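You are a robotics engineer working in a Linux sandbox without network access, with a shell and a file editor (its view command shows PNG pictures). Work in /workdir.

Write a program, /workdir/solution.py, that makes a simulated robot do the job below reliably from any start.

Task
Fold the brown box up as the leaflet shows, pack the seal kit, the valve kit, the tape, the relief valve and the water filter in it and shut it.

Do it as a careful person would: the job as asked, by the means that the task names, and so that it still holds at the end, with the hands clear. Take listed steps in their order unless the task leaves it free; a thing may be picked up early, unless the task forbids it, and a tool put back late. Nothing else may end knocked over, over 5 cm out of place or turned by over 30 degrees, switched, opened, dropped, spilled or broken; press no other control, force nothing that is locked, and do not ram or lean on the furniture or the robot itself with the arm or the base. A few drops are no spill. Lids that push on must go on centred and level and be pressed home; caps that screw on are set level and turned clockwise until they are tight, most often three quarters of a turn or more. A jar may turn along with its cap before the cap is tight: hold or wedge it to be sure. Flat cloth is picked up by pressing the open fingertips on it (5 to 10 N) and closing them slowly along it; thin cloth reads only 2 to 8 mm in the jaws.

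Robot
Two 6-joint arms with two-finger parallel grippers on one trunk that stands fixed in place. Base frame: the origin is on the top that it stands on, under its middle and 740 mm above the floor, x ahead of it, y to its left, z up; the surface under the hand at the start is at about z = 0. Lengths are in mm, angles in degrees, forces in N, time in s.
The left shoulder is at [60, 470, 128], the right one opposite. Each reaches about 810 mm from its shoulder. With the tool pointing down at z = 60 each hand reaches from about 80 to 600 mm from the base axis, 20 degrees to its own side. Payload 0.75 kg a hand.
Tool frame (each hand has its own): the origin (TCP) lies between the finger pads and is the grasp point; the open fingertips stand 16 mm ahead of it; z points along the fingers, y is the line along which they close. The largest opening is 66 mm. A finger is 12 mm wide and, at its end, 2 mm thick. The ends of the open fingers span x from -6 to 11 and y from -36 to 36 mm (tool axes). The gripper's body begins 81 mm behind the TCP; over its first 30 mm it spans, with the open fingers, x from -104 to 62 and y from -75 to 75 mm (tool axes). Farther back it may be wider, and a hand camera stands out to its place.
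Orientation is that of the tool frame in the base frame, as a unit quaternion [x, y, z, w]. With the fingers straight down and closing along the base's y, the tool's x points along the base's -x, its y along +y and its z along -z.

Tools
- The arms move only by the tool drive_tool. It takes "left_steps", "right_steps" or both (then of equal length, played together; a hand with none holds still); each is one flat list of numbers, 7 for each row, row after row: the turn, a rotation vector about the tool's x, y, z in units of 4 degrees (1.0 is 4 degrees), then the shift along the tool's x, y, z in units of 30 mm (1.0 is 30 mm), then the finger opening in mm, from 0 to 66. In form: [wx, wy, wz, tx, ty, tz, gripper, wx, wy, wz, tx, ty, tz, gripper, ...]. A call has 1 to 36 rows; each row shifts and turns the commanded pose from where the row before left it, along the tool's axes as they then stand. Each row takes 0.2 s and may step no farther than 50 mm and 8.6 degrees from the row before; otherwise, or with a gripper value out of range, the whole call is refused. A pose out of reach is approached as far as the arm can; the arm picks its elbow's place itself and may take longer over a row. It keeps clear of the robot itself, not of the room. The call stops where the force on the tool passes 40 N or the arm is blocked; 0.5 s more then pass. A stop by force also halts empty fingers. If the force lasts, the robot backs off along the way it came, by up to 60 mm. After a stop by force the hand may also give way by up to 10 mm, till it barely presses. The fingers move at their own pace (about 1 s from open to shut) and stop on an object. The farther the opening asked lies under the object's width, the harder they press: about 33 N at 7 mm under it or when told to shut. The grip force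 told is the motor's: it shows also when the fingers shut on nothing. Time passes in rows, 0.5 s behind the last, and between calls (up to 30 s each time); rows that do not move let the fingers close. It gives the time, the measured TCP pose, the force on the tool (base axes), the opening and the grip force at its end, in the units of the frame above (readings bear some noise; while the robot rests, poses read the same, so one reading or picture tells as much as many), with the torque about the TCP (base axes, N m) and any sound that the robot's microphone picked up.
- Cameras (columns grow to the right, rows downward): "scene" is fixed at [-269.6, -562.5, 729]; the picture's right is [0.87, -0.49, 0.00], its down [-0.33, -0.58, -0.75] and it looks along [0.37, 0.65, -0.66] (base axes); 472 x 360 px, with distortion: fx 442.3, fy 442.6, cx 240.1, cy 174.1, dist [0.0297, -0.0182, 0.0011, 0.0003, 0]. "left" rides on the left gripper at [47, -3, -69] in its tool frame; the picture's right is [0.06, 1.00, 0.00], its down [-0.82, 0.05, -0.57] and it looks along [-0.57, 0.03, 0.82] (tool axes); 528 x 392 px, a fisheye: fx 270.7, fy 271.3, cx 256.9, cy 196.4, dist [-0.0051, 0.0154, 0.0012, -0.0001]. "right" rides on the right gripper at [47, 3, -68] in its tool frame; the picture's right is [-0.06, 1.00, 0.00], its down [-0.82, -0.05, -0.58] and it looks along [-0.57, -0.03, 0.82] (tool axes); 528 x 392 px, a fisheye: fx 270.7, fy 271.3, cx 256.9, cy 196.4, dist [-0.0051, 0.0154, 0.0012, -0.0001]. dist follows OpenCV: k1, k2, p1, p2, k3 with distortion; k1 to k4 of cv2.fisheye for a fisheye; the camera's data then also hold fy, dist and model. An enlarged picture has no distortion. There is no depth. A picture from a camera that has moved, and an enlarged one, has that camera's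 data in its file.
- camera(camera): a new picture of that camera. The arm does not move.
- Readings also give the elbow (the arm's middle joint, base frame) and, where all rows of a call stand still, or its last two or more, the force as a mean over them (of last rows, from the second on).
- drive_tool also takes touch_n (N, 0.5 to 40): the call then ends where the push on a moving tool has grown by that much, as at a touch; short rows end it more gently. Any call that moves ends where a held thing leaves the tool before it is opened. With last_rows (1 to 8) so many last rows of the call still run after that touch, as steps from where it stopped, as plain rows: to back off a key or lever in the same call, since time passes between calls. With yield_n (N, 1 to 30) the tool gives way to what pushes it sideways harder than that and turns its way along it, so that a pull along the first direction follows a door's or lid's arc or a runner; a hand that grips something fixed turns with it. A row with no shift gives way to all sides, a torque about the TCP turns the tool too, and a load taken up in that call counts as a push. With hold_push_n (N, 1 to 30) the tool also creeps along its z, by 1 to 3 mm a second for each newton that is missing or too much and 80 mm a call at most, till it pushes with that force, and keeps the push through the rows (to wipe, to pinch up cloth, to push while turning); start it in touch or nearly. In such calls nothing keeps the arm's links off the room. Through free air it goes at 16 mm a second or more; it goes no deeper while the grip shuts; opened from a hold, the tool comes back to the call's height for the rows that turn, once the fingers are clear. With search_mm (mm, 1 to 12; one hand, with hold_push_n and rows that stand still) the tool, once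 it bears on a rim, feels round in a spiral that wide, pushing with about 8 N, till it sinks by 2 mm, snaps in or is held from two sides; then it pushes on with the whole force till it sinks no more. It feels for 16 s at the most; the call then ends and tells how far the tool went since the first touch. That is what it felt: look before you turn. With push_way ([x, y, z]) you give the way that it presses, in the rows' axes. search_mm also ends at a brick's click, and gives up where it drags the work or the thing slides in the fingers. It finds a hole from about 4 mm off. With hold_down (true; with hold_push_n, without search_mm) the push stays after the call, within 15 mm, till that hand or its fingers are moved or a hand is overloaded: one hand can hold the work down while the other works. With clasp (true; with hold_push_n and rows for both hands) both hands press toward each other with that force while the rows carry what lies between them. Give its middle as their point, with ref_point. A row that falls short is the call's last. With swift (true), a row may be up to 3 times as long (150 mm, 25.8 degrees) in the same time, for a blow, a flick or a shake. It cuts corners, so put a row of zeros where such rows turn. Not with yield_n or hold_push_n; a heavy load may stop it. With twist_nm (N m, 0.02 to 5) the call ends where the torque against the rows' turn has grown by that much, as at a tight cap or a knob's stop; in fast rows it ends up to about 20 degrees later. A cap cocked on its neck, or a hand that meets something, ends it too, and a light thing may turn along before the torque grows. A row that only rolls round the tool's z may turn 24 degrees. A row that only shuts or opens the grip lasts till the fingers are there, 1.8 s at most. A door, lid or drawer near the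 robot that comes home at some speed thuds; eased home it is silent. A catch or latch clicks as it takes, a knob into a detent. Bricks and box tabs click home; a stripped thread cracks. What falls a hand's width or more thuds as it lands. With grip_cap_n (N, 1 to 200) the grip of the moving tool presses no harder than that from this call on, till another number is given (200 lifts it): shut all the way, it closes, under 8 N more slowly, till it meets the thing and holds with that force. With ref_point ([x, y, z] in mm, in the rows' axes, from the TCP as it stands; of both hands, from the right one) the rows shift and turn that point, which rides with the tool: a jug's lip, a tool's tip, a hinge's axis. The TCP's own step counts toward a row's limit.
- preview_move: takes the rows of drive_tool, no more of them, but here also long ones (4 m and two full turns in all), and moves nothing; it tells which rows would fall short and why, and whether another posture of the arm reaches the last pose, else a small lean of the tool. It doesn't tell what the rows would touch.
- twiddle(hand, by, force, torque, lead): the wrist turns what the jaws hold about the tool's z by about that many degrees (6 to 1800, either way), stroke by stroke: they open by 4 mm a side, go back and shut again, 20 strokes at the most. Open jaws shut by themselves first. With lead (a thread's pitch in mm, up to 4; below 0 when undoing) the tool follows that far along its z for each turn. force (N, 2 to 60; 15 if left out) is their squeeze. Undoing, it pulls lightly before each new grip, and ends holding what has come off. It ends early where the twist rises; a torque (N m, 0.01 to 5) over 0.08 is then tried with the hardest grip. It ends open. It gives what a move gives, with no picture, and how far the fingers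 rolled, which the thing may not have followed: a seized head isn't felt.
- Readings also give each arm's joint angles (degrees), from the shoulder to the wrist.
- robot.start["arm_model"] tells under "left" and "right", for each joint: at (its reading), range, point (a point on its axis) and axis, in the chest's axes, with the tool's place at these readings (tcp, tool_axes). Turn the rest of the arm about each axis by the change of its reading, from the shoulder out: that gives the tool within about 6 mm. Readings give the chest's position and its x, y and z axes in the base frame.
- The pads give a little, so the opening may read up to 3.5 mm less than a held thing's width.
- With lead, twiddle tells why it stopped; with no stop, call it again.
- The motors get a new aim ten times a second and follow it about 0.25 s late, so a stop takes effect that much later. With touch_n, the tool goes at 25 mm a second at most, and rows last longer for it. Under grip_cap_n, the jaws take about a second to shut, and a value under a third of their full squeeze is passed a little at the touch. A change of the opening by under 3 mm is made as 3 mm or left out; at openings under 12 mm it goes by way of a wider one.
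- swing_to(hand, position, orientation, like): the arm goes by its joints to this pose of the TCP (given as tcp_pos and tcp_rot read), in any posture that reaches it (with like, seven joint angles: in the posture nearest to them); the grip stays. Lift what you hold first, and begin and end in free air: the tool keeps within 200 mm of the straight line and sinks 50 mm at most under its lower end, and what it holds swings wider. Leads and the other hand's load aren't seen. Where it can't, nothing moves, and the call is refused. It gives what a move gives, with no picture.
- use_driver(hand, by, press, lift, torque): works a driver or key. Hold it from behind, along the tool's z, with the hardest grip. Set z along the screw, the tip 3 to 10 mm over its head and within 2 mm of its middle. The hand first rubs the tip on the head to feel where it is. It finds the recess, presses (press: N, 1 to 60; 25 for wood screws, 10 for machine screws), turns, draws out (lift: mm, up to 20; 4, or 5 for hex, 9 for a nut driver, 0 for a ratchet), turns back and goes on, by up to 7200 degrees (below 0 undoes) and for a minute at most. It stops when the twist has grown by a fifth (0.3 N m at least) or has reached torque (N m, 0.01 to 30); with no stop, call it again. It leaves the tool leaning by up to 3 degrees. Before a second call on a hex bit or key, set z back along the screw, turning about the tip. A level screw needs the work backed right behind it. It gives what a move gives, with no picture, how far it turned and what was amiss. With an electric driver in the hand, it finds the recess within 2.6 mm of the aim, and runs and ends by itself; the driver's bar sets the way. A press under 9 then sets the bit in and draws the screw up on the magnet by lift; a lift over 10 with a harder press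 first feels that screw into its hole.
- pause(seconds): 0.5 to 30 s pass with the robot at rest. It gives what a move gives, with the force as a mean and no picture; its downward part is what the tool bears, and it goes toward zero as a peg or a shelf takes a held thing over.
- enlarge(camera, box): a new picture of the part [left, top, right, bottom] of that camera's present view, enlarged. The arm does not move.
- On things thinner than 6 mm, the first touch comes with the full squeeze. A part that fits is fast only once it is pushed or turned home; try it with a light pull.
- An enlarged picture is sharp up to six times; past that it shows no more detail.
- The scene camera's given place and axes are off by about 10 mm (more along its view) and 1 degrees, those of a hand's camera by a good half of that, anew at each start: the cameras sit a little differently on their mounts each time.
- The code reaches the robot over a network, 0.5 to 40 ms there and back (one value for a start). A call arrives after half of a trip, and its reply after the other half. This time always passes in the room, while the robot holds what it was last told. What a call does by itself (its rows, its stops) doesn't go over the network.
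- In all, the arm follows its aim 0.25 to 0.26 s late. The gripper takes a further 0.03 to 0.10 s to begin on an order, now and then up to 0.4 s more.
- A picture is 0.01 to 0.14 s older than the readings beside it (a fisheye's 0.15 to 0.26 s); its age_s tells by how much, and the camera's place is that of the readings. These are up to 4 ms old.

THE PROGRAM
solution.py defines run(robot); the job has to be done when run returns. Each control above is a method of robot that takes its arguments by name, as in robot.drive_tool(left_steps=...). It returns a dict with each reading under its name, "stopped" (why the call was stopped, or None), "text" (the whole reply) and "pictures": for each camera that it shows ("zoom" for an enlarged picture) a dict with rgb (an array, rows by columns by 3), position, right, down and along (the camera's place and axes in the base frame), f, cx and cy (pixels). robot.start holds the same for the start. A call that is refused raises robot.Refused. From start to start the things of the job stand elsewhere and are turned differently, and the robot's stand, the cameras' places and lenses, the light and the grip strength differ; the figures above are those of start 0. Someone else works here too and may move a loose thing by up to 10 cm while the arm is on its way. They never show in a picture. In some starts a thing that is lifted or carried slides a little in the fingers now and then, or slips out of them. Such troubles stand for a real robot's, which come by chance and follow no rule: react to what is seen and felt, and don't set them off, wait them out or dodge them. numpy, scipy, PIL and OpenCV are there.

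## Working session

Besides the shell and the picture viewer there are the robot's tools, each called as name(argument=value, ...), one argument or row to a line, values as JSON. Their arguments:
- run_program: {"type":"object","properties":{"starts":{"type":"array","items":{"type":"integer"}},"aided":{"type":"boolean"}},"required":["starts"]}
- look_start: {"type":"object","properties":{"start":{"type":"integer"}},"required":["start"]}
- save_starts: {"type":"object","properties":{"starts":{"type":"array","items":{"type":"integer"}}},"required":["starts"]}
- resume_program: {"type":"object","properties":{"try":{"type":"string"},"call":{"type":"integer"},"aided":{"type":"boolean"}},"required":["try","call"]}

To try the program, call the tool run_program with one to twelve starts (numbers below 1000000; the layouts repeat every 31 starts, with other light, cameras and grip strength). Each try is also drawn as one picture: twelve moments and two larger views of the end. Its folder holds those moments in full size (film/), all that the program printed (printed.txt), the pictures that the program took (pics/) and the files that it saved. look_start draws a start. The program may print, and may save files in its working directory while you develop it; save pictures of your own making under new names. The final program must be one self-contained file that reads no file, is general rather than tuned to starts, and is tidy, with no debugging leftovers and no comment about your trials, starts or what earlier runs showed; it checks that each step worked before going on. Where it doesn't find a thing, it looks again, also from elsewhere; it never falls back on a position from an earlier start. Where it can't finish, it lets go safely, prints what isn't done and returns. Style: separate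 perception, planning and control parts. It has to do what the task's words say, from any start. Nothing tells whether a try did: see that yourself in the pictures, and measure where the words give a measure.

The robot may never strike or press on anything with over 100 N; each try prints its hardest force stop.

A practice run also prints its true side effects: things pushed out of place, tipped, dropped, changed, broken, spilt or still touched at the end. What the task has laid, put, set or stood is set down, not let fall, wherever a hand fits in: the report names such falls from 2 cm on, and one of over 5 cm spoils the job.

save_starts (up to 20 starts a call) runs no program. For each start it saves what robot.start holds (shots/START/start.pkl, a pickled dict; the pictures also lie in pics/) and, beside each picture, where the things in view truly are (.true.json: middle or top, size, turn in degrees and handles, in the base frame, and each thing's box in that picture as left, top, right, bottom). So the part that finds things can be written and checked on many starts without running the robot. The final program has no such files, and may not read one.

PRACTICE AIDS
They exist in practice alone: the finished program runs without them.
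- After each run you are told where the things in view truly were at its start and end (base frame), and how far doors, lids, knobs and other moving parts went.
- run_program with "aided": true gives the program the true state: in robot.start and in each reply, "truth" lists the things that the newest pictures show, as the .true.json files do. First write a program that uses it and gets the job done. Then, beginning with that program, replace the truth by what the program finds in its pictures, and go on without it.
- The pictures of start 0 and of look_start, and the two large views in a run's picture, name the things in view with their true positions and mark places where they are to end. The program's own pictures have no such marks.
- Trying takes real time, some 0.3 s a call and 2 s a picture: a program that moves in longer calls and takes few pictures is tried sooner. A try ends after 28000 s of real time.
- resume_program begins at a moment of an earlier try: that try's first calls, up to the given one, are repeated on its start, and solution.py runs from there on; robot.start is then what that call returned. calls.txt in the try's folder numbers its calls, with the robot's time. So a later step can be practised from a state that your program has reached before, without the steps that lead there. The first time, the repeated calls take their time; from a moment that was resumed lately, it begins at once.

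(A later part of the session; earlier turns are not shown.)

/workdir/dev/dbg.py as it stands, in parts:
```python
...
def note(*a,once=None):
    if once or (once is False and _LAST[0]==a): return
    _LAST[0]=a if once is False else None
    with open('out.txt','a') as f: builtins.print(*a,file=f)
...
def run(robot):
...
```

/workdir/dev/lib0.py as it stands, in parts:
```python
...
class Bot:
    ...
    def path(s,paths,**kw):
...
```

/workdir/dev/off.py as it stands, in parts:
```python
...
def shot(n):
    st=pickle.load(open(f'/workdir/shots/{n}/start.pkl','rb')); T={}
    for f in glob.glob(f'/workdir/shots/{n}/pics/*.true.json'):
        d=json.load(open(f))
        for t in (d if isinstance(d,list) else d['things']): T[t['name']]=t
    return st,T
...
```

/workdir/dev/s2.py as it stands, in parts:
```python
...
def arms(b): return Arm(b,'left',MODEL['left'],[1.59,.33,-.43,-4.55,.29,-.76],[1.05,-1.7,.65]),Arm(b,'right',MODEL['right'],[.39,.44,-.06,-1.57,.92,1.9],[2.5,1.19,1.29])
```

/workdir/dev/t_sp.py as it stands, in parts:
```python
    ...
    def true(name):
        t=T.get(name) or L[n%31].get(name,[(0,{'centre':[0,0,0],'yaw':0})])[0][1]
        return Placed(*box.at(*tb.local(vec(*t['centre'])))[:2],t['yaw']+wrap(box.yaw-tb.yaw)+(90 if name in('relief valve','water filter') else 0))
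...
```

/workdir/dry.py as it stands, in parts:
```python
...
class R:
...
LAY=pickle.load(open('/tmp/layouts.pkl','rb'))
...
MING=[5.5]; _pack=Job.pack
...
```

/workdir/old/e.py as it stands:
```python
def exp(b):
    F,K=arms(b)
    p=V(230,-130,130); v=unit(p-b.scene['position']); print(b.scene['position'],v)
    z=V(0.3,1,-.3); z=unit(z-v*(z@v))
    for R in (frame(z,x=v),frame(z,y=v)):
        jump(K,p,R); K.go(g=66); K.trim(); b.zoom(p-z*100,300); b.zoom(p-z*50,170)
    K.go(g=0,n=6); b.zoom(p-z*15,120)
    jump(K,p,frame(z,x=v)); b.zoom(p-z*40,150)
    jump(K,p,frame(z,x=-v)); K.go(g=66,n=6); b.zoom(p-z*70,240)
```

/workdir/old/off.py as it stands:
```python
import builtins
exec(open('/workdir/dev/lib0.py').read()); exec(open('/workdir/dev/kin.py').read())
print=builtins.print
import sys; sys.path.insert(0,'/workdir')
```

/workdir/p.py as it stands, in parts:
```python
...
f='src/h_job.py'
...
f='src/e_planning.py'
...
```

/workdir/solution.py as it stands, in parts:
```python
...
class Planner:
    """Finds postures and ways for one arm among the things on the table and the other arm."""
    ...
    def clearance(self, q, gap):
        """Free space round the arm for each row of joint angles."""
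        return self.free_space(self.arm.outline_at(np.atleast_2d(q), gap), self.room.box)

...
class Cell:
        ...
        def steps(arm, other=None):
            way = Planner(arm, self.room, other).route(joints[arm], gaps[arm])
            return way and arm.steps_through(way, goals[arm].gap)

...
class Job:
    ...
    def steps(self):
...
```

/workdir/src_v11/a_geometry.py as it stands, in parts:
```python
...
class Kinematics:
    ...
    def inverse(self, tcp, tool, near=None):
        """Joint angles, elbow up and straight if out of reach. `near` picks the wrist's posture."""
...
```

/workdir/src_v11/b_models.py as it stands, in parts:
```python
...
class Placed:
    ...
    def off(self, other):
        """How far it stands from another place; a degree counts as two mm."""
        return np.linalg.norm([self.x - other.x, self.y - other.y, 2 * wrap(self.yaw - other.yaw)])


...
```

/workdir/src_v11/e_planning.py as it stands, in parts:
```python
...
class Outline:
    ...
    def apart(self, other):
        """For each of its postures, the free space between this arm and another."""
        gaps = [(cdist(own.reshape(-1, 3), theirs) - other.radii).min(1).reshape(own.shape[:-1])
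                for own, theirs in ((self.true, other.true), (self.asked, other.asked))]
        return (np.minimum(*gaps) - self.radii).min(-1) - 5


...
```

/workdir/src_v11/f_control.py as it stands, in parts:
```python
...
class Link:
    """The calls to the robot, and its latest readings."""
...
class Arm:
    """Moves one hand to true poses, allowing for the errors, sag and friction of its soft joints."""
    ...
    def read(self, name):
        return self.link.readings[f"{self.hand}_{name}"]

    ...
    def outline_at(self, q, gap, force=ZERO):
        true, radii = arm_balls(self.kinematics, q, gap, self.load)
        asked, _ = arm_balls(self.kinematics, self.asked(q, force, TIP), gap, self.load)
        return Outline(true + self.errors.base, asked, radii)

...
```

View /workdir/view/z631b.png

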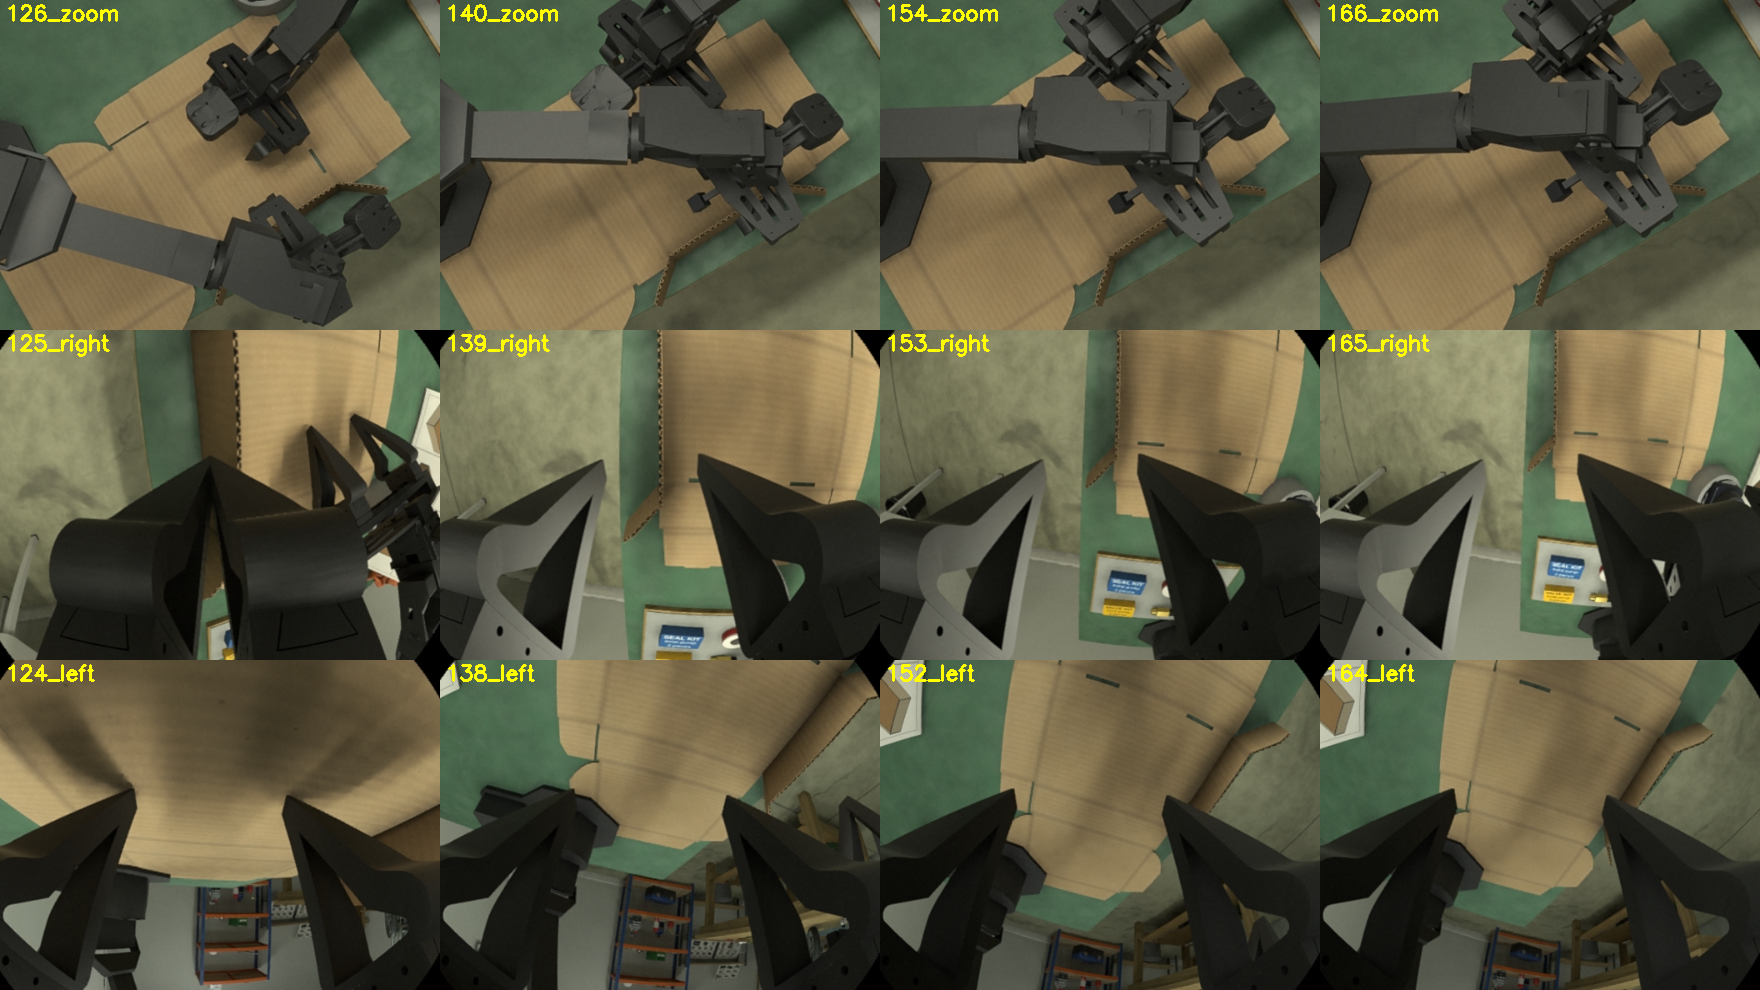

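```bash
cd /workdir && grep enlarge runs/075_start631/calls.txt | head -18 | awk '{printf "%s ", $1}'; echo; ls runs/075_start631/pics/*_zoom.png | head -18 | sed 's/.*\///;s/_zoom.png//' | tr '\n' ' '; echo; sed -n 82,150p runs/075_start631/calls.txt | awk '{printf "%s:%s:%s ", $1,$2,substr($4,1,2)}'; echo; cat runs/075_start631/pics/138_left.json; echo; cat dev/ck.py; cat dry.py | head -120
```

```text
37 44 49 56 62 69 77 85 91 105 117 130 141 148 154 163 169 176 
047 055 061 069 077 085 094 103 110 126 140 154 166 174 180 190 197 204 
82:130.2:pa 83:130.3:ca 84:130.3:ca 85:130.3:en 86:132.9:dr 87:135.1:dr 88:136.1:pa 89:136.2:ca 90:136.2:ca 91:136.2:en 92:138.9:dr 93:140.4:dr 94:144.7:dr 95:147.2:pa 96:147.9:dr 97:150.4:pa 98:151.2:dr 99:153.7:pa 100:154.5:dr 101:156.7:dr 102:157.7:pa 103:157.7:ca 104:157.7:ca 105:157.8:en 106:159.7:dr 107:163.2:dr 108:165.2:dr 109:166.3:dr 110:167.0:dr 111:169.0:dr 112:170.1:dr 113:172.1:dr 114:173.1:pa 115:173.1:ca 116:173.2:ca 117:173.2:en 118:175.6:dr 119:177.3:dr 120:178.1:dr 121:179.3:dr 122:180.1:dr 123:180.8:dr 124:181.6:dr 125:182.5:dr 126:184.4:dr 127:185.5:pa 128:185.5:ca 129:185.5:ca 130:185.6:en 131:187.7:dr 132:189.3:dr 133:190.5:dr 134:191.4:dr 135:192.2:dr 136:193.3:dr 137:195.1:dr 138:196.1:pa 139:196.1:ca 140:196.2:ca 141:196.2:en 142:200.8:dr 143:201.8:sw 144:202.7:sw 145:203.7:pa 146:203.8:ca 147:203.8:ca 148:203.8:en 149:206.5:dr 150:209.6:dr 
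{"position": [132.7, -70.1, 216.3], "right": [0.9506, 0.2955, -0.0947], "down": [0.2335, -0.48, 0.8457], "along": [0.2045, -0.826, -0.5252], "f": 270.7, "cx": 256.9, "cy": 196.4, "fy": 271.3, "dist": [-0.0051, 0.0154, 0.0012, -0.0001], "model": "fisheye", "age_s": 0.241}
# load a checkpoint of a real run into a dry robot: c,j=ck('062_start221','s19')
import sys,re as _re
_argv=sys.argv; sys.argv=['x']; exec(open('/workdir/dry.py').read()); sys.argv=_argv
def note(*a,once=None): once or print(*a)
def ck(run,name):
    l=[l for l in open(f'/workdir/runs/{run}/out.txt') if l.startswith(f'CHECKPOINT {name} ')][0].split()
    n=int(run.split('start')[1]); fs=sorted(glob.glob(f'/tmp/ck/{float(l[5]):.1f}_*.pkl'),key=os.path.getmtime)
    nm,calls,p,fh,t,_=[x for x in (pickle.load(open(f,'rb')) for f in fs) if x[0]==name and x[1]==int(l[3])][-1]
    T.clear(); T.update(t); c=_live(p); st,_=shot(n if os.path.exists(f'/workdir/shots/{n}') else n%31); r=R(st); c.link=Link(r)
    for h,a in c.arms.items():
        a.link=c.link; c.link.arms.append(a); a.load=None; r.K[h]=a.kinematics; r.put(h,*a.commanded,list(np.insert(a.q*a.kinematics.signs,2,0)))
    c.link.readings=r.out(); c.scene.maps={}; c.front=c.arms[fh]; c.back=c.other(c.front); CELL[0]=c
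    return c,Job(c)
import sys,os
exec(open('/workdir/dev/off.py').read())
exec(compile(open('/workdir/solution.py').read(),'/workdir/solution.py','exec'))
_d='/tmp/dry'+os.environ.get('D',''); os.makedirs(_d,exist_ok=True); os.chdir(_d)
class R:
    class Refused(Exception): pass
    def __init__(s,st):
        s.start=st; s.r=dict(st); s.K={h:Kinematics(st['arm_model'][h],vec(*st['chest position'])) for h in('left','right')}; s.c={}
    def put(s,h,p,Rm,q=None):
        K=s.K[h]; s.c[h]=p,Rm; q=K.inverse(p,Rm,np.array(q or s.r[h+'_joint angles'])[K.REAL_JOINTS]*K.signs); q=q+Arm.SAG*(K.weight_levers(q)@Arm.WEIGHTS); p,Rm=K.forward(q)
        s.r[h+'_tcp_pos']=list(p); s.r[h+'_tcp_rot']=list(Rotation.from_matrix(Rm).as_quat()); s.r[h+'_joint angles']=list(np.insert(q*K.signs,2,0))
    def out(s,t=0): s.r['time']+=t+.5; return dict(s.r,text='click click',stopped=None)
    def drive_tool(s,**k):
        n=0
        for h in('left','right'):
            for i,w in enumerate(np.reshape(k.get(h+'_steps',[]),(-1,7))):
                assert np.linalg.norm(w[:3])*4<8.6 and np.linalg.norm(w[3:6])*30<50
                p,Rm=s.c[h]; s.put(h,p+Rm@w[3:6]*30,Rm@from_rotvec(w[:3]*4)); s.r[h+'_finger_gap']=max(w[6],MING[0]); n=i+1
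        return s.out(n*.2)
    def swing_to(s,hand,position,orientation,like=None):
        s.put(hand,np.array(position),Rotation.from_quat(orientation).as_matrix(),like); return s.out(1)
    def pause(s,**k): return s.out()
    def camera(s,camera): return {'pictures':s.start['pictures']}
    def enlarge(s,**k): return {'pictures':{'zoom':s.start['pictures']['scene']}}
def _ready(c):
    c.room.box=box=true_box(); aided_room(c); c.back,c.front=sorted(c.arms.values(),key=lambda arm:-box.local(arm.kinematics.shoulder)[1])
    c.room.doubt=25
    for a in c.arms.values(): a.swing(Planner(a,c.room).raised(a.q,30))
    c.rest(); n=len(c.view_blank()); c.rest(); c.room.doubt=0
    if n<10: note('EXC views',n)
Cell.get_ready=_ready
def _find(c,name,*a):
    t=T[name]; return a[1] if a and c.room.holds(a[1]) else Placed(*t['centre'][:2],t['yaw']+(0 if 'kit' in name else 90))
Cell.find_spare=Cell.spot_spare=_find
if not os.path.exists('/tmp/layouts.pkl'): pickle.dump({k:{n:l[0][1] for n,l in v.items()} for k,v in layouts().items()},open('/tmp/layouts.pkl','wb'))
LAY=pickle.load(open('/tmp/layouts.pkl','rb'))
for k,p in {2:(-190,-7,89),11:(-198,13,88),16:(-205,-22,95)}.items(): LAY[k]['box leaflet']=dict(name='box leaflet',centre=[*p[:2],130],yaw=p[2])
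checkpoint=lambda c,n: note('CHECKPOINT',n,round(c.link.readings['time']))
DRY=True; Cell.shows=lambda c,b: True
_rb=Job.raise_back
def _drb(s): _rb(s); s.cell.room.box=s.box.folded({'back':float(os.environ.get('S',38)),'lid':float(os.environ.get('LID',13))}).moved(s.box.axes@Y*8)
Job.raise_back=_drb
_ff=Job.fold_flap
def _dff(s): _ff(s); s.cell.room.box=s.box.folded({'back':float(os.environ.get('B',28))})
Job.fold_flap=_dff
MING=[5.5]; _pack=Job.pack
def _dpack(s,n): MING[0]=SPARES[n].size[1]; _pack(s,n); MING[0]=5.5
Job.pack=_dpack
for n in sys.argv[1:]:
    MING[0]=5.5; st,tr=shot(n); st['truth']=list(LAY[int(n)%31].values()); T.clear(); open('out.txt','w'); run(R(st))
    print('==',n,''.join(l[:200] for l in open('out.txt') if ' #' not in l or os.environ.get('V'))[-int(os.environ.get('L',1500)):])
```

```bash
cd /workdir && cat dev/dbg.py; cat mk.sh fin.sh; grep -n "BALLS" -A12 src/b_models.py | sed -n 1,70p; grep -l "other arm" runs/*/out.txt runs/*/printed.txt 2>/dev/null
```

```text
import pickle,time,os,traceback,builtins
np.set_printoptions(precision=1,suppress=True,linewidth=200)
VIEWS=[]; T={}; LOG=[]; CALLS=[0]; CELL=[None]; PICS=[]; SEEN=[]
_LAST=[None]
def note(*a,once=None):
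    if once or (once is False and _LAST[0]==a): return
    _LAST[0]=a if once is False else None
    with open('out.txt','a') as f: builtins.print(*a,file=f)
def _truth(r):
    if 'truth' in r: SEEN[:]=[t['name'].replace('brown box ','') for t in r['truth']]
    for t in r.get('truth',[]): T[t['name'].replace('brown box ','')]=t
_call=Link.call
def _dcall(self,name,**k):
    r=_call(self,name,**k); CALLS[0]+=1; _truth(r); c=CELL[0]
    if 'left_tcp_pos' in r:
        extra=[l for l in r['text'].split('\n') if l and not l.startswith(('time','left_','right_','chest','left joints','right joints','stops so far'))]
        if extra and 'DRY' not in globals(): note('  !',[e[:230] for e in extra])
        if c and name=='drive_tool': LOG.append({h:(a.read_joints(),a.kinematics.inverse(*a.commanded,a.q),a.lead.copy(),a.aim.force,a.kinematics.weight_levers(a.q),len(k.get(h+'_steps',[]))//7,a.read('wrist_force')) for h,a in c.arms.items()})
    return r
Link.call=_dcall
def _wrapview(f):
    def g(self,*a,**k):
        v=f(self,*a,**k); d=dict(v.__dict__,maps={}); d['rgb']=np.round(v.rgb*np.minimum(1,255/np.maximum(v.rgb.max(-1,keepdims=True),1))).astype(np.uint8); b=self.room.box
        PICS.append((d,(b.x,b.y,b.yaw,dict(b.angles)),dict(T),list(SEEN),CALLS[0])); return v
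    return g
Cell.look=_wrapview(Cell.look); Cell.zoom=_wrapview(Cell.zoom)
NAMES={'front':'front wall','rim':'wall top','inner':'inner wall','back':'back wall','flap':'lid flap','left wing':'left lid wing','right wing':'right lid wing'}
def true_angles(): return {n:T[NAMES.get(n,n)]['now'] for n in HINGES if NAMES.get(n,n) in T}
def true_box():
    b=T['brown box']; return Box(*b['centre'][:2],b['yaw']).folded(true_angles())
def short(n): return ''.join(w[0] for w in n.split()) if ' ' in n else n
def state():
    if 'brown box' not in T: return ''
    b=T['brown box']
    return f"[{b['centre'][0]:.0f} {b['centre'][1]:.0f} {b['yaw']:.0f}"+(f" t{b['tilt']}" if b.get('tilt') else '')+"] "+' '.join(f"{short(n)}{'=' if NAMES.get(n,n) in SEEN else '~'}{a:.0f}" for n,a in true_angles().items() if abs(a)>.5 and not(true_angles().get('inner',0)>85 and n in STANDING+FRONT and abs(a-90)<3))
def show(arm,tag='',only=None):
    c=CELL[0]; B=c.box; s=state()
    if only: s=' '.join(w for w in s.split() if w[0] in '[-0123456789t' or w.replace('~','=').split('=')[0] in only.split())
    f=lambda v:' '.join(f'{x:.1f}' for x in v)
    note(f"{str(tag):6} #{CALLS[0]} {arm.hand[0]} ({f(B.local(arm.pose(arm.aim.contact).point))}) e({f(arm.miss()@B.axes)}) F({' '.join(f'{x:.0f}' for x in vec(*arm.read('wrist_force'))@B.axes)}) g{arm.read('finger_gap'):.0f}",s)
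def key(r): return '_'.join(f'{v:.0f}' for v in r['left_tcp_pos']+r['right_tcp_pos'])
def _plain(o):
    if type(o).__module__==Box.__module__: return {'__c':type(o).__name__,'d':{k:_plain(v) for k,v in o.__dict__.items() if k not in('link','front','back','frames','maps')}}
    if isinstance(o,dict): return {k:_plain(v) for k,v in o.items()}
    if isinstance(o,list): return [_plain(v) for v in o]
    return o
def _live(o):
    if isinstance(o,dict) and '__c' in o:
        x=object.__new__(globals()[o['__c']]); x.__dict__.update({k:_live(v) for k,v in o['d'].items()}); return x
    if isinstance(o,dict): return {k:_live(v) for k,v in o.items()}
    if isinstance(o,list): return [_live(v) for v in o]
    return o
def checkpoint(c,name):
    r=c.link.call('pause',seconds=0.5); note('CHECKPOINT',name,'call',CALLS[0],'t',r['time'],state())
    os.makedirs('/tmp/ck',exist_ok=True)
    pickle.dump((name,CALLS[0],_plain(c),c.front.hand,dict(T),np.r_[r['left_tcp_pos'],r['right_tcp_pos'],r['time']]),open(f"/tmp/ck/{r['time']:.1f}_{key(r)}.pkl",'wb'))
def restore(robot):
    import glob
    r=robot.start; k=np.r_[r['time'],r['left_tcp_pos'],r['right_tcp_pos']]
    f=min(glob.glob('/tmp/ck/*.pkl'),key=lambda f:np.abs(np.array([float(x) for x in f[8:-4].split('_')])-k).sum()-1e-6*os.path.getmtime(f))
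    name,CALLS[0],p,fh,t,_=pickle.load(open(f,'rb')); T.update(t); c=_live(p); c.link=Link(robot)
    for a in c.arms.values(): a.link=c.link; c.link.arms.append(a); a.load=None
    c.scene.maps={}; c.front=c.arms[fh]; c.back=c.other(c.front); note('RESUMED',name,f,k); return c,name
def aided_room(c):
    for n,a in(('box leaflet','leaflet'),('spares board','board')):
        if n in T: setattr(c.room,a,Placed(*T[n]['centre'][:2],T[n]['yaw']))
    if c.room.leaflet is None and abs(wrap(c.box.yaw))<90: c.room.leaflet=Placed(385,85,-90)
def run(robot):
    t=time.time(); _truth(robot.start)
    try:
        if robot.start['time']<1: c,name=Cell(robot),None
        else: c,name=restore(robot)
        CELL[0]=c; exp(c,name)
    except Exception: note('EXC',' < '.join(f'{f.name}:{f.lineno}' for f in traceback.extract_tb(__import__('sys').exc_info()[2])[::-1]),traceback.format_exc().strip().split(chr(10))[-1])
    finally:
        pickle.dump((LOG,PICS),open('log.pkl','wb')); note('real',round(time.time()-t),'cpu',round(time.process_time()),state())
def setup(c):
    c.get_ready(); c.off=vec(c.box.x,c.box.y,c.box.yaw)-vec(*T['brown box']['centre'][:2],T['brown box']['yaw']) if T else None
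    note('ready',c.off,*[(a,vec(*astuple(getattr(c.room,a)))-(vec(*T[n]['centre'][:2],T[n]['yaw']) if n in T else 0)) for n,a in(('box leaflet','leaflet'),('spares board','board'))])
    checkpoint(c,'cal')
def trace(t): note('TROUBLE',f'#{CALLS[0]}',str(t)[:90],'|',' < '.join(f.name for f in traceback.extract_tb(t.__traceback__)[:0:-1]),state())
from dataclasses import astuple
def inst():
    if 'DRY' in globals(): return int(os.environ.get('I',0))
    for i in range(99):
        try: os.mkdir(f'/tmp/inst/{i}'); note('instance',i); return i
        except FileExistsError: pass
_measure=Cell.measure
USE_TRUTH=False
def _dmeasure(c,doubtful=(),loose=(),*a,**k):
    if 'DRY' in globals(): return
    r=_measure(c,doubtful,loose,*a,**k); b=c.box; ta=true_angles()
    if not T: return note(f"meas #{CALLS[0]} t{c.link.readings['time']:.0f}",vec(b.x,b.y,b.yaw),*[f"{short(n)} {b.angles[n]:.0f}" for n in (*doubtful,*loose)])
    d=vec(b.x,b.y,b.yaw)-vec(*T['brown box']['centre'][:2],T['brown box']['yaw'])-c.off; d[2]=wrap(d[2])
    note(f"meas #{CALLS[0]} t{c.link.readings['time']:.0f}",d,*[f"{short(n)} {b.angles[n]:.0f}/{ta.get(n,-99):.0f}" for n in (*doubtful,*loose)])
    bad={n:ta[n] for n in (*doubtful,*loose) if NAMES.get(n,n) in SEEN and abs(ta[n]-b.angles[n])>6}
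    if USE_TRUTH and bad: note('  BAD',bad); c.room.box=b.folded(bad)
    return r
Cell.measure=_dmeasure
def go(c,at,upto=99):
    if at is None: setup(c)
    j=Job(c); first=0 if at in(None,'cal') else int(at[1:])+1 if at[0]=='s' else 99
    for i,st in enumerate(j.steps()):
        if first<=i<=upto: j.attempt(st); checkpoint(c,f's{i}')
    return j
def peek(c,arm,tag,at=(0,-40,30),w=380,only=None):
    c.zoom(c.box.at(*at),w); show(arm,tag,only)
def why(c,arm,m,box=None,spared=()):
    P=Planner(arm,c.room); box=box or c.box; out=[]
    for q,aim in zip(arm.joints_for(m),m):
        o=arm.outline_at(q,aim.gap or 0); ce,ra=o.true,o.radii; nf=2*len(FINGER_BALLS)
        box=aim.box or box; o=c.other(arm).outline(); oc,orr=o.true,o.radii
        d={'other':(cdist(ce,oc)-orr).min(1)-5-ra,'thing':c.room.things_distance(ce)-ra,'room':c.room.distance(ce)-ra,'plinth':(c.room.plinth_distance(ce)-ra)[:-LINK_BALLS],'box':np.r_[box.distance(ce[:nf],spared)+8,box.distance(ce[nf:])]-ra,'table':np.r_[np.full(nf,99),ce[nf:,2]]-ra}
        k=min(d,key=lambda k:d[k].min()); e=P.ease(q[None])[0]
        out.append((f"{k}{d[k].argmin()}:{d[k].min():.0f}" if d[k].min()<18 else '.')+(f"/e{e:.0f}" if e<-2 else ''))
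    note('why',arm.hand[0],*out)
_ts=Job.take_stand
def _dts(self,styles,motion,spots,press,boxes,spared,*a):
    if os.environ.get('WHY'):
        for s in styles[:int(os.environ['WHY'])]:
            for arm in(self.cell.back,self.cell.front): why(self.cell,arm,motion(s),boxes[0])
    return _ts(self,styles,motion,spots,press,boxes,spared,*a)
Job.take_stand=_dts
_ch=Cell.choose
def _dch(c,arm,styles,motion,spared=(),**k):
    if os.environ.get('CH'):
        for s in styles[:int(os.environ['CH'])]: note(s); why(c,arm,motion(s),None,spared)
    return _ch(c,arm,styles,motion,spared,**k)
Cell.choose=_dch
cd /workdir; cat src/*.py dev/dbg.py dev/e.py > solution.py; rm -rf /tmp/inst; mkdir -m 777 /tmp/inst
cd /workdir; cat src/*.py | grep -v -E '^\s*(note|show|trace)\(' > ${1:-solution.py}
4:BODY_BALLS = np.array(
5-    [(0, y, -95, 22) for y in (-58, -29, 0, 29, 58)]
6-    + [(50, 0, -74, 14), (30, 0, -82, 12), (-82, 0, -103, 27), (-62, 0, -115, 24),
7-       (-35, 0, -110, 18), (-3, 0, -130, 27), (0, 0, -165, 35), (0, 0, -200, 38)], float)
8:FINGER_BALLS = np.array(
9-    [(3 - back / 22 + side * spread, 0.75 + 0.255 * min(back, 55), 16 - back, radius)
10-     for back, spread, radius in ((3, 3, 3), (9, 4, 4), (17, 4.5, 5.5), (28, 6.5, 7), (42, 9, 9),
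11-                                  (56, 13, 11), (70, 14, 11), (86, 8, 12))
12-     for side in (-1, 1)])
13:LINK_BALLS = 12
14-
15-
16-def arm_balls(kinematics, q, gap, load=None):
17-    """Centres and radii of balls that cover the fingers, the hand, its load and the arm, in this order."""
18:    finger = FINGER_BALLS + vec(0, gap / 2, 0, 0)
19-    held = [(x * (load.size[0] / 2 - 8), y * (load.size[1] / 2 - 8), 11, 10)
20-            for x in (-1, -0.5, 0, 0.5, 1) for y in (-1, 1)] if load else []
21:    hand = np.vstack([finger, finger * vec(1, -1, 1, 1), BODY_BALLS, *held])
22-    elbow, wrist, tcp, tool, _ = kinematics.links(q)
23-    elbow, wrist = elbow[..., None, :], wrist[..., None, :]
24-    along = np.linspace(0.15, 1, 6)[:, None]
25-    centres = np.concatenate([tcp[..., None, :] + hand[:, :3] @ np.swapaxes(tool, -1, -2),
26-                              wrist + along * (elbow - wrist),
27-                              elbow + along * (kinematics.shoulder - elbow)], -2)
28-    return centres, np.r_[hand[:, 3], np.full(6, 34.0), np.full(6, 45.0)]
29-
30-
31-CARD = 3.0                          # thickness of the card
32-BLANK_MIDDLE = vec(0, 52, CARD)     # about which the flat blank's weight lies
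33-BLANK_SPREAD = 170.0                # how far from there, in the mean
runs/019_start2/out.txt
runs/020_start2/out.txt
runs/060_start100/out.txt
runs/060_start49/out.txt
runs/061_start100/out.txt
runs/061_start245/out.txt
runs/061_start49/out.txt
runs/062_start221/out.txt
runs/062_start245/out.txt
runs/062_start49/out.txt
runs/064_start100/out.txt
runs/064_start143/out.txt
runs/064_start245/out.txt
runs/067_start328/out.txt
runs/068_start328/out.txt
runs/070_start328/out.txt
runs/071_start328/out.txt
runs/071_start433/out.txt
runs/062_start49/printed.txt
runs/064_start100/printed.txt
runs/075_start631/printed.txt
```

```bash
cd /workdir && cat dev/off.py; sed -n 40,141p src/a_geometry.py; ls shots | tr '\n' ' '; for r in 067_start328 068_start328 070_start328 071_start328 071_start433; do echo $r; grep -A2 "other arm" runs/$r/out.txt | cut -c1-260 | head -6; done
```

```text
import sys,glob,pickle,json,time
sys.path.insert(0,'/workdir')
from mont import mont
for _f in sorted(glob.glob('/workdir/src/*.py')): exec(compile(open(_f).read(),_f,'exec'))
np.set_printoptions(precision=1,suppress=True,linewidth=200)
def shot(n):
    st=pickle.load(open(f'/workdir/shots/{n}/start.pkl','rb')); T={}
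    for f in glob.glob(f'/workdir/shots/{n}/pics/*.true.json'):
        d=json.load(open(f))
        for t in (d if isinstance(d,list) else d['things']): T[t['name']]=t
    return st,T
def bgr(v,s=1): return cv2.resize(np.clip(v.rgb[...,::-1],0,255).astype(np.uint8),None,fx=s,fy=s,interpolation=cv2.INTER_CUBIC)
def dots(im,px,c=(0,0,255),s=1,r=1):
    for u in np.reshape(px,(-1,2)):
        if np.abs(u).max()<3000: cv2.circle(im,(int(round((u[0]+.5)*s-.5)),int(round((u[1]+.5)*s-.5))),r,c,-1)
    return im
import os
SH=sorted(int(n) for n in os.listdir('/workdir/shots'))
def layouts():
    L={}
    for n in SH:
        _,T=shot(n)
        for k,t in T.items(): L.setdefault(n%31,{}).setdefault(k,[]).append((n,t))
    return L
def mkview(d):
    v=object.__new__(View); v.__dict__.update(d); v.rgb=d['rgb'].astype(np.float32); v.maps={}; return v
def data54(n):
    D=pickle.load(open(f'/workdir/runs/054_start{n}/views.pkl','rb'))
    return {k:([mkview(x) for x in v] if k=='cal' else mkview(v) if isinstance(v,dict) and 'rgb' in v else v) for k,v in D.items()}
    return v / np.maximum(np.linalg.norm(v, axis=-1, keepdims=True), 1e-12)


def sin(degrees):
    return np.sin(np.radians(degrees))


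def cos(degrees):
    return np.cos(np.radians(degrees))


def atan2(y, x):
    return np.degrees(np.arctan2(y, x))


def wrap(degrees, period=360.0):
    return (degrees + period / 2) % period - period / 2


def turn(axis, degrees):
    """Rotation matrices about a unit axis, one for each angle."""
    k = np.array([[0, -axis[2], axis[1]], [axis[2], 0, -axis[0]], [-axis[1], axis[0], 0]])
    degrees = np.asarray(degrees, float)[..., None, None]
    return np.eye(3) + sin(degrees) * k + (1 - cos(degrees)) * (k @ k)


def from_rotvec(degrees):
    return turn(unit(degrees), np.linalg.norm(degrees))


def to_rotvec(matrix):
    return np.degrees(Rotation.from_matrix(matrix).as_rotvec())


class Kinematics:
    """Closed-form kinematics of one arm. All methods take arrays of poses or joint angles."""

    REAL_JOINTS = [0, 1, 3, 4, 5, 6]

    def __init__(self, model, chest):
        points = np.array(model["point"]) + chest
        upper = points[3] - points[1]
        mirror = np.sign(model["axis"][0][2])
        self.signs = vec(mirror, 1, 1, mirror, 1, mirror)
        ahead = turn(Z, mirror * model["at"][0]) @ X
        self.shoulder = points[1]
        self.upper = np.linalg.norm(upper)
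        self.crook = atan2(upper @ ahead, upper[2]) - model["at"][1]
        self.fore = np.linalg.norm(points[5] - points[3])
        self.hand = np.linalg.norm(np.array(model["tcp"]) + chest - points[5])
        self.low, self.high = np.array(model["range"])[self.REAL_JOINTS].T
        self.low[2] = self.crook + 12       # keeps the elbow from locking straight

    def links(self, q):
        """Elbow, wrist, TCP, tool orientation and the six joint axes."""
        q1, q2, q3, q4, q5, q6 = np.moveaxis(np.asarray(q, float), -1, 0)
        waist = turn(Z, q1)
        forearm = waist @ turn(Y, q2 + q3) @ turn(Z, q4)
        tool = forearm @ turn(Y, q5) @ turn(Z, q6)
        elbow = self.shoulder + self.upper * (waist @ turn(Y, q2 + self.crook))[..., 2]
        wrist = elbow + self.fore * forearm[..., 2]
        axes = np.stack([waist[..., 2], waist[..., 1], waist[..., 1],
                         forearm[..., 2], forearm[..., 1], tool[..., 2]], -2)
        return elbow, wrist, wrist + self.hand * tool[..., 2], tool, axes

    def forward(self, q):
        return self.links(q)[2:4]

    def inverse(self, tcp, tool, near=None):
        """Joint angles, elbow up and straight if out of reach. `near` picks the wrist's posture."""
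        to_wrist = tcp - self.hand * tool[..., 2] - self.shoulder
        span = np.linalg.norm(to_wrist, axis=-1)
        stretch = (span ** 2 - self.upper ** 2 - self.fore ** 2) / (2 * self.upper * self.fore)
        bend = np.degrees(np.arccos(np.clip(stretch, -1, 1)))
        q1 = atan2(to_wrist[..., 1], to_wrist[..., 0])
        q2 = (atan2(np.hypot(to_wrist[..., 0], to_wrist[..., 1]), to_wrist[..., 2]) - self.crook
              - atan2(self.fore * sin(bend), self.upper + self.fore * cos(bend)))
        q3 = bend + self.crook
        rest = np.swapaxes(turn(Z, q1) @ turn(Y, q2 + q3), -1, -2) @ tool
        q = np.stack([q1, q2, q3, atan2(rest[..., 1, 2], rest[..., 0, 2]),
                      atan2(np.hypot(rest[..., 0, 2], rest[..., 1, 2]), rest[..., 2, 2]),
                      atan2(rest[..., 2, 1], -rest[..., 2, 0])], -1)
        if near is None:
            return q
        flipped = wrap(q * vec(1, 1, 1, 1, -1, 1) + vec(0, 0, 0, 180, 0, 180))
        return np.where(np.abs(wrap(q[..., 3:4] - near[3])) > 90, flipped, q)

    def room(self, q):
        """Degrees left to the nearest joint limit; negative out of reach."""
        return np.minimum(q - self.low, self.high - q).min(-1)

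    def torques(self, q, point, force):
        """Joint torques (N m) that make the hand push with `force` at `point` (tool frame)."""
        elbow, wrist, tcp, tool, axes = self.links(q)
        pivots = np.stack(np.broadcast_arrays(self.shoulder, self.shoulder, elbow, wrist, wrist, wrist), -2)
        return np.cross(axes, (tcp + tool @ point)[..., None, :] - pivots) @ force / 1000

    def weight_levers(self, q):
        """Lever (m) of gravity about each joint for the upper arm, forearm, tool z and tool x."""
        elbow, wrist, _, tool, axes = self.links(q)
        parts = np.stack([elbow - self.shoulder, wrist - elbow, 100 * tool[..., 2], 100 * tool[..., 0]], -2)
        return axes @ np.swapaxes(np.cross(parts, -Z), -1, -2) / 1000
0 1 10 100 101 102 103 104 105 106 107 108 109 11 110 111 112 113 114 115 116 117 118 119 12 120 121 122 123 124 125 126 127 128 129 13 130 131 132 133 134 135 136 137 138 139 14 140 141 142 143 144 145 146 147 148 149 15 150 151 152 153 154 155 156 157 158 159 16 160 161 162 163 164 165 166 167 168 169 17 170 171 18 188 19 197 2 20 202 21 219 22 228 23 233 24 25 26 27 28 29 3 30 4 49 5 6 62 7 8 9 067_start328
  ! ['left hand out of reach, approached as far as the arm can: row 17 (row 17: the arm would meet the other arm; short by 12.0 mm and 0.0 degrees)']
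over   #139 l (79.5 -15.0 26.5) e(8.3 -0.0 7.7) F(6 1 13) g0 [73 171 -18] rs=139 rbe=-7 rfe=-7
  ! ['left hand out of reach, approached as far as the arm can: row 1 (row 1: the arm would meet the other arm; short by 7.0 mm and 1.0 degrees)']
  ! ['left hand out of reach, approached as far as the arm can: row 1 (row 1: the arm would meet the other arm; short by 4.0 mm and 0.0 degrees)']
  ! ['left hand out of reach, approached as far as the arm can: row 1 (row 1: the arm would meet the other arm; short by 5.0 mm and 1.0 degrees)']
held   #145 l (78.1 -15.3 24.3) e(6.8 -0.3 5.5) F(5 0 11) g0 [73 171 -18] rs=144 rbe=-20 rfe=-20
068_start328
  ! ['left hand out of reach, approached as far as the arm can: row 1 (row 1: the arm would meet the other arm; short by 3.0 mm and 1.0 degrees)']
lift   #124 l (143.3 9.8 30.2) e(1.4 9.8 -12.2) F(10 3 -2) g0 [53 171 -19] rs=6
meas #129 t186 [-0.7 -0.4 -0.8] rs 5/6
070_start328
  ! ['left hand out of reach, approached as far as the arm can: row 3 (row 3: the arm would meet the other arm; short by 6.0 mm and 1.0 degrees)']
p      #47 l (159.0 4.8 0.8) e(-0.8 4.8 -2.6) F(16 2 -5) g0 [59 171 -20]
p      #48 l (158.8 4.7 0.8) e(-0.7 4.7 -5.9) F(16 3 -6) g0 [59 171 -19]
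071_start328
  ! ['left hand out of reach, approached as far as the arm can: row 3 (row 3: the arm would meet the other arm; short by 7.0 mm and 1.0 degrees)']
  ! ['left hand out of reach, approached as far as the arm can: row 1 (row 1: the arm would meet the other arm; short by 10.0 mm and 1.0 degrees)', 'right hand out of reach, approached as far as the arm can: row 1 (row 1: the arm would meet the other arm; shor
TROUBLE #47 a move fell short | play < play < work < lift_edge < lift_side < fold_side [60 171 -19] 
meas #56 t99 [ 0.1 -1.3  0. ] rs -2/0
--
  ! ['left hand out of reach, approached as far as the arm can: row 18 (row 18: the arm would meet the other arm; short by 12.0 mm and 1.0 degrees)']
071_start433
  ! ['right hand out of reach, approached as far as the arm can: row 7 (row 7: the arm would meet the other arm; short by 27.0 mm and 5.0 degrees)']
TROUBLE #97 a move fell short | play < try_travel < travel < approach < slide_to [94 165 -8] rs=94 rbe=-40 rfe=-40
meas #105 t165 [-0.3  0.  -0.3] ls 1/0
--
  ! ['right hand out of reach, approached as far as the arm can: row 1 (row 1: the arm would meet the other arm; short by 22.0 mm and 2.0 degrees)']
TROUBLE #108 a move fell short | play < try_travel < travel < approach < slide_to [94 165 -8] rs=94 rbe=-40 rfe=-40
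```

save_starts(
  starts=[631],
)

```text
shots/631: start.pkl, pics/000_scene.true.json, pics/000_right.true.json, pics/000_left.true.json
```

```bash
cd /workdir && cat > dev/pose631.py <<'E'
exec(open('/workdir/dev/off.py').read())
st,T=shot(631)
class R0: start=st
link=Link(R0()); arms={h:Arm(link,h) for h in('left','right')}
def q_at(h,n,d='/workdir/runs/075_start631/pics'):
    j=json.load(open(f'{d}/{n:03d}_{h}.json')); a=arms[h]
    ax=np.column_stack([j['right'],j['down'],j['along']]); u,_,v=np.linalg.svd(ax); ax=u@v
    tool=ax@a.mount[1].T; tcp=np.array(j['position'])-tool@a.mount[0]
    return a.kinematics.inverse(tcp,tool),tcp
if __name__=='__main__':
  for z in(126,140,154,166):
    (ql,tl),(qr,tr)=q_at('left',z-2),q_at('right',z-1)
    a,b=arms['left'].outline_at(ql,66),arms['right'].outline_at(qr,40)
    D=cdist(a.true,b.true)-a.radii[:,None]-b.radii
    i,k=np.unravel_index(D.argmin(),D.shape)
    print(z,ql,tl,qr,tr,'apart',a.apart(b).round(1),'true',D.min().round(1),i-32,k-32,a.true[i],b.true[k])
E
python3 dev/pose631.py; grep -n "class View" -A22 src/c_perception.py | head -40
```

```text
126 [-79.8  39.1  78.4  -0.7  27.7   2.7] [ 168.3 -135.9   20.4] [ 44.4  29.4  79.6  12.8  89.7 -56.4] [ 329.7 -144.    78.3] apart 72.2 true 82.8 4 -22 [216.6 -74.   99.4] [ 311.2 -134.   128.5]
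140 [-81.1  39.1  44.8  -1.6  72.4  -5.9] [ 149.4 -137.4  171.9] [ 61.   21.4  78.2 -10.6  88.  -38.9] [ 303.  -107.6  141.3] apart -4.1 true 0.9 4 4 [202.2 -85.1 254.8] [236.9 -99.7 230.5]
154 [-79.1  46.9  23.8  -4.4 101.   -7.5] [153.5 -93.8 191.9] [ 59.8  15.3  72.4  -9.6  92.2 -41.9] [ 307.9 -109.1  217. ] apart 6.6 true 17.1 4 4 [213.1 -62.2 280.4] [ 237.8 -113.1  303.4]
166 [-78.5  43.   27.9  -4.  100.6  -7.1] [158.2 -82.4 207.4] [ 60.7  17.4  61.3  -9.9 101.8 -42.3] [ 303.7 -104.   258.5] apart 4.3 true 10.9 8 4 [ 181.5 -122.8  329.5] [ 233.8 -106.7  345.1]
7:class View:
8-    """A picture with its camera. `axes` holds the picture's right, down and along as columns."""
9-
10-    def __init__(self, camera, picture, gains=1.0):
11-        self.camera = camera
12-        self.rgb = cv2.GaussianBlur(np.asarray(picture["rgb"], np.float32), (0, 0), 0.7) * gains
13-        self.position = np.array(picture["position"], float)
14-        self.axes = np.array([picture["right"], picture["down"], picture["along"]], float).T
15-        self.told = self.position, self.axes
16-        self.focal = vec(picture["f"], picture.get("fy", picture["f"]))
17-        self.centre = vec(picture["cx"], picture["cy"])
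18-        self.fisheye = picture.get("model") == "fisheye"
19-        self.distortion = picture.get("dist", np.zeros(5))
20-        self.joints = None                          # of the arm that carries the camera, as read
21-        self.hands = np.empty((0, 3)), np.empty(0)  # balls that may hide things
22-        self.maps = {}
23-
24-    def project(self, points, place=None):
25-        position, axes = place or (self.position, self.axes)
26-        seen = (points - position) @ axes
27-        k = self.distortion
28-        if self.fisheye:
29-            radius = np.hypot(seen[..., :1], seen[..., 1:2]) + 1e-9
```

```bash
cd /workdir && nproc && cat dev/e.py && cat dryall.sh && cat > dev/travelstat.py <<'E'
import sys
_ns=sys.argv[2:]; _src=sys.argv[1]; sys.argv=['x']
exec(open('/workdir/dry.py').read().replace("open('/workdir/solution.py')",f"open('{_src}')"))
_play=play
def play(steps,*a,**k):
    stack=[f.name for f in traceback.extract_stack()]
    c=CELL[0]
    if 'travel' in stack and c is not None:
        n=max(map(len,steps.values())); ap=[]; fr=[]
        for i in range(-1,n):
            q={arm:(steps[arm][min(i,len(steps[arm])-1)][0] if arm in steps and i>=0 else arm.q) for arm in c.arms.values()}
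            o=[arm.outline_at(q[arm],arm.read('finger_gap')) for arm in q]
            ap.append(o[0].apart(o[1]))
            fr.append(min(Planner(arm,c.room).clearance(q[arm],arm.read('finger_gap'))[0] for arm in steps))
        who='<'.join(s for s in stack[::-1] if s not in('play','travel','try_travel','attempt','go','exp','run','<module>','_dts','_dpack','_drb','_dff'))[:40]
        for tag,v,lim in(('ARM',ap,27),('ROOM',fr,14)):
            if min(v)<lim and min(v)<min(v[0],v[-1])-2.5 or tag=='ARM' and n>8 and min(v[4:-4])<22:
                note('TIGHT',tag,''.join(arm.hand[0] for arm in steps),who,f'{v[0]:.0f} {min(v):.0f}@{np.argmin(v)}/{n} {v[-1]:.0f} mid {min(v[4:-4],default=99):.0f}')
    return _play(steps,*a,**k)
for n in _ns:
    MING[0]=5.5; st,tr=shot(n); st['truth']=list(LAY[int(n)%31].values()); T.clear(); open('out.txt','w'); run(R(st))
    for l in open('out.txt'):
        if l.startswith(('TIGHT','EXC','TROUBLE')) or l.startswith('CHECKPOINT s17') or l.startswith('real'): print(n,l[:130 if l[0]!='r' else 20].rstrip(),flush=True)
E
cat src/*.py dev/dbg.py dev/e.py > /tmp/dev_v11.py
cat > ts.sh <<'E'
cd /workdir; src=$1; out=$2; shift 2
echo "$@" | tr ' ' '\n' | OMP_NUM_THREADS=1 OPENBLAS_NUM_THREADS=1 xargs -P $(nproc) -I{} sh -c "D={} python3 dev/travelstat.py $src {}" > $out 2>&1
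E
chmod +x ts.sh; time ./ts.sh /tmp/dev_v11.py /tmp/ts11.txt 631 30; cat /tmp/ts11.txt
```

```text
2
def exp(c,at):
    j=go(c,at,int(os.environ.get('UP',99)))
#!/bin/bash
# dry-runs the given layouts (default all) and prints, per layout, the best pair merits, berths and any exception
cd /workdir; all=(${@:-$(seq 0 30)}); h=$(( (${#all[@]}+1)/2 ))
(D=a L=99999 python3 dry.py ${all[@]:0:$h} > /tmp/a.txt & D=b L=99999 python3 dry.py ${all[@]:$h} > /tmp/b.txt; wait)
cat /tmp/a.txt /tmp/b.txt | awk '/^==/{printf "\n%s:",$2} /^pair|^slide|^merit/{if($2>-50&&$2<'${M:-11}')printf " %s@%s",$2,s} /^CHECK/{s=$2} /^berth/{if($NF<14)printf " b%s",$NF} /^EXC|^TROUBLE/{printf " %s",substr($0,1,90)}' | grep -v ':$'; echo
631 TIGHT ARM r view_blank<_ready<setup 138 4@22/22 4 mid 13
631 TIGHT ARM l view_blank<_ready<setup 4 4@0/25 152 mid 21
631 CHECKPOINT s17 644
631 real 58 cpu 59 [196
30 TIGHT ARM r view_blank<_ready<setup 6 6@0/28 302 mid 17
30 CHECKPOINT s17 638
30 real 60 cpu 59 [91 1
real	1m1.489s
user	1m48.877s
sys	0m9.091s
```

```bash
cd /workdir && python3 - <<'E'
import glob,cv2,numpy as np,os,re
d='runs/075_start624'
z=sorted(glob.glob(d+'/pics/*_zoom.png'))
calls=[l.split()[0] for l in open(d+'/calls.txt') if 'enlarge' in l]
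print(len(z))
ims=[]
for p,c in list(zip(z,calls))[:56]:
    im=cv2.resize(cv2.imread(p),(236,180))
    cv2.putText(im,os.path.basename(p)[:3]+' c'+c,(5,16),0,.5,(0,255,255),2)
    ims.append(im)
cv2.imwrite('view/z624.png',np.vstack([np.hstack(ims[i:i+8]) for i in range(0,56,8)]))
d='runs/075_start633'
names=sorted(os.path.basename(p)[:-4] for p in glob.glob(d+'/pics/*.png'))
nums={int(n.split('_')[0]):n for n in names}
alone=[k for k in sorted(nums) if k>440 and ('zoom' in nums[k] and k-2 not in nums or 'right' in nums[k] and k-1 not in nums)][:12]
ims=[]
for k in alone:
    im=cv2.resize(cv2.imread(f'{d}/pics/{nums[k]}.png'),(400,300)); cv2.putText(im,nums[k],(5,20),0,.7,(0,255,255),2); ims.append(im)
cv2.imwrite('view/z633.png',np.vstack([np.hstack(ims[i:i+4]) for i in (0,4,8)]))
E
```

```text
69
```

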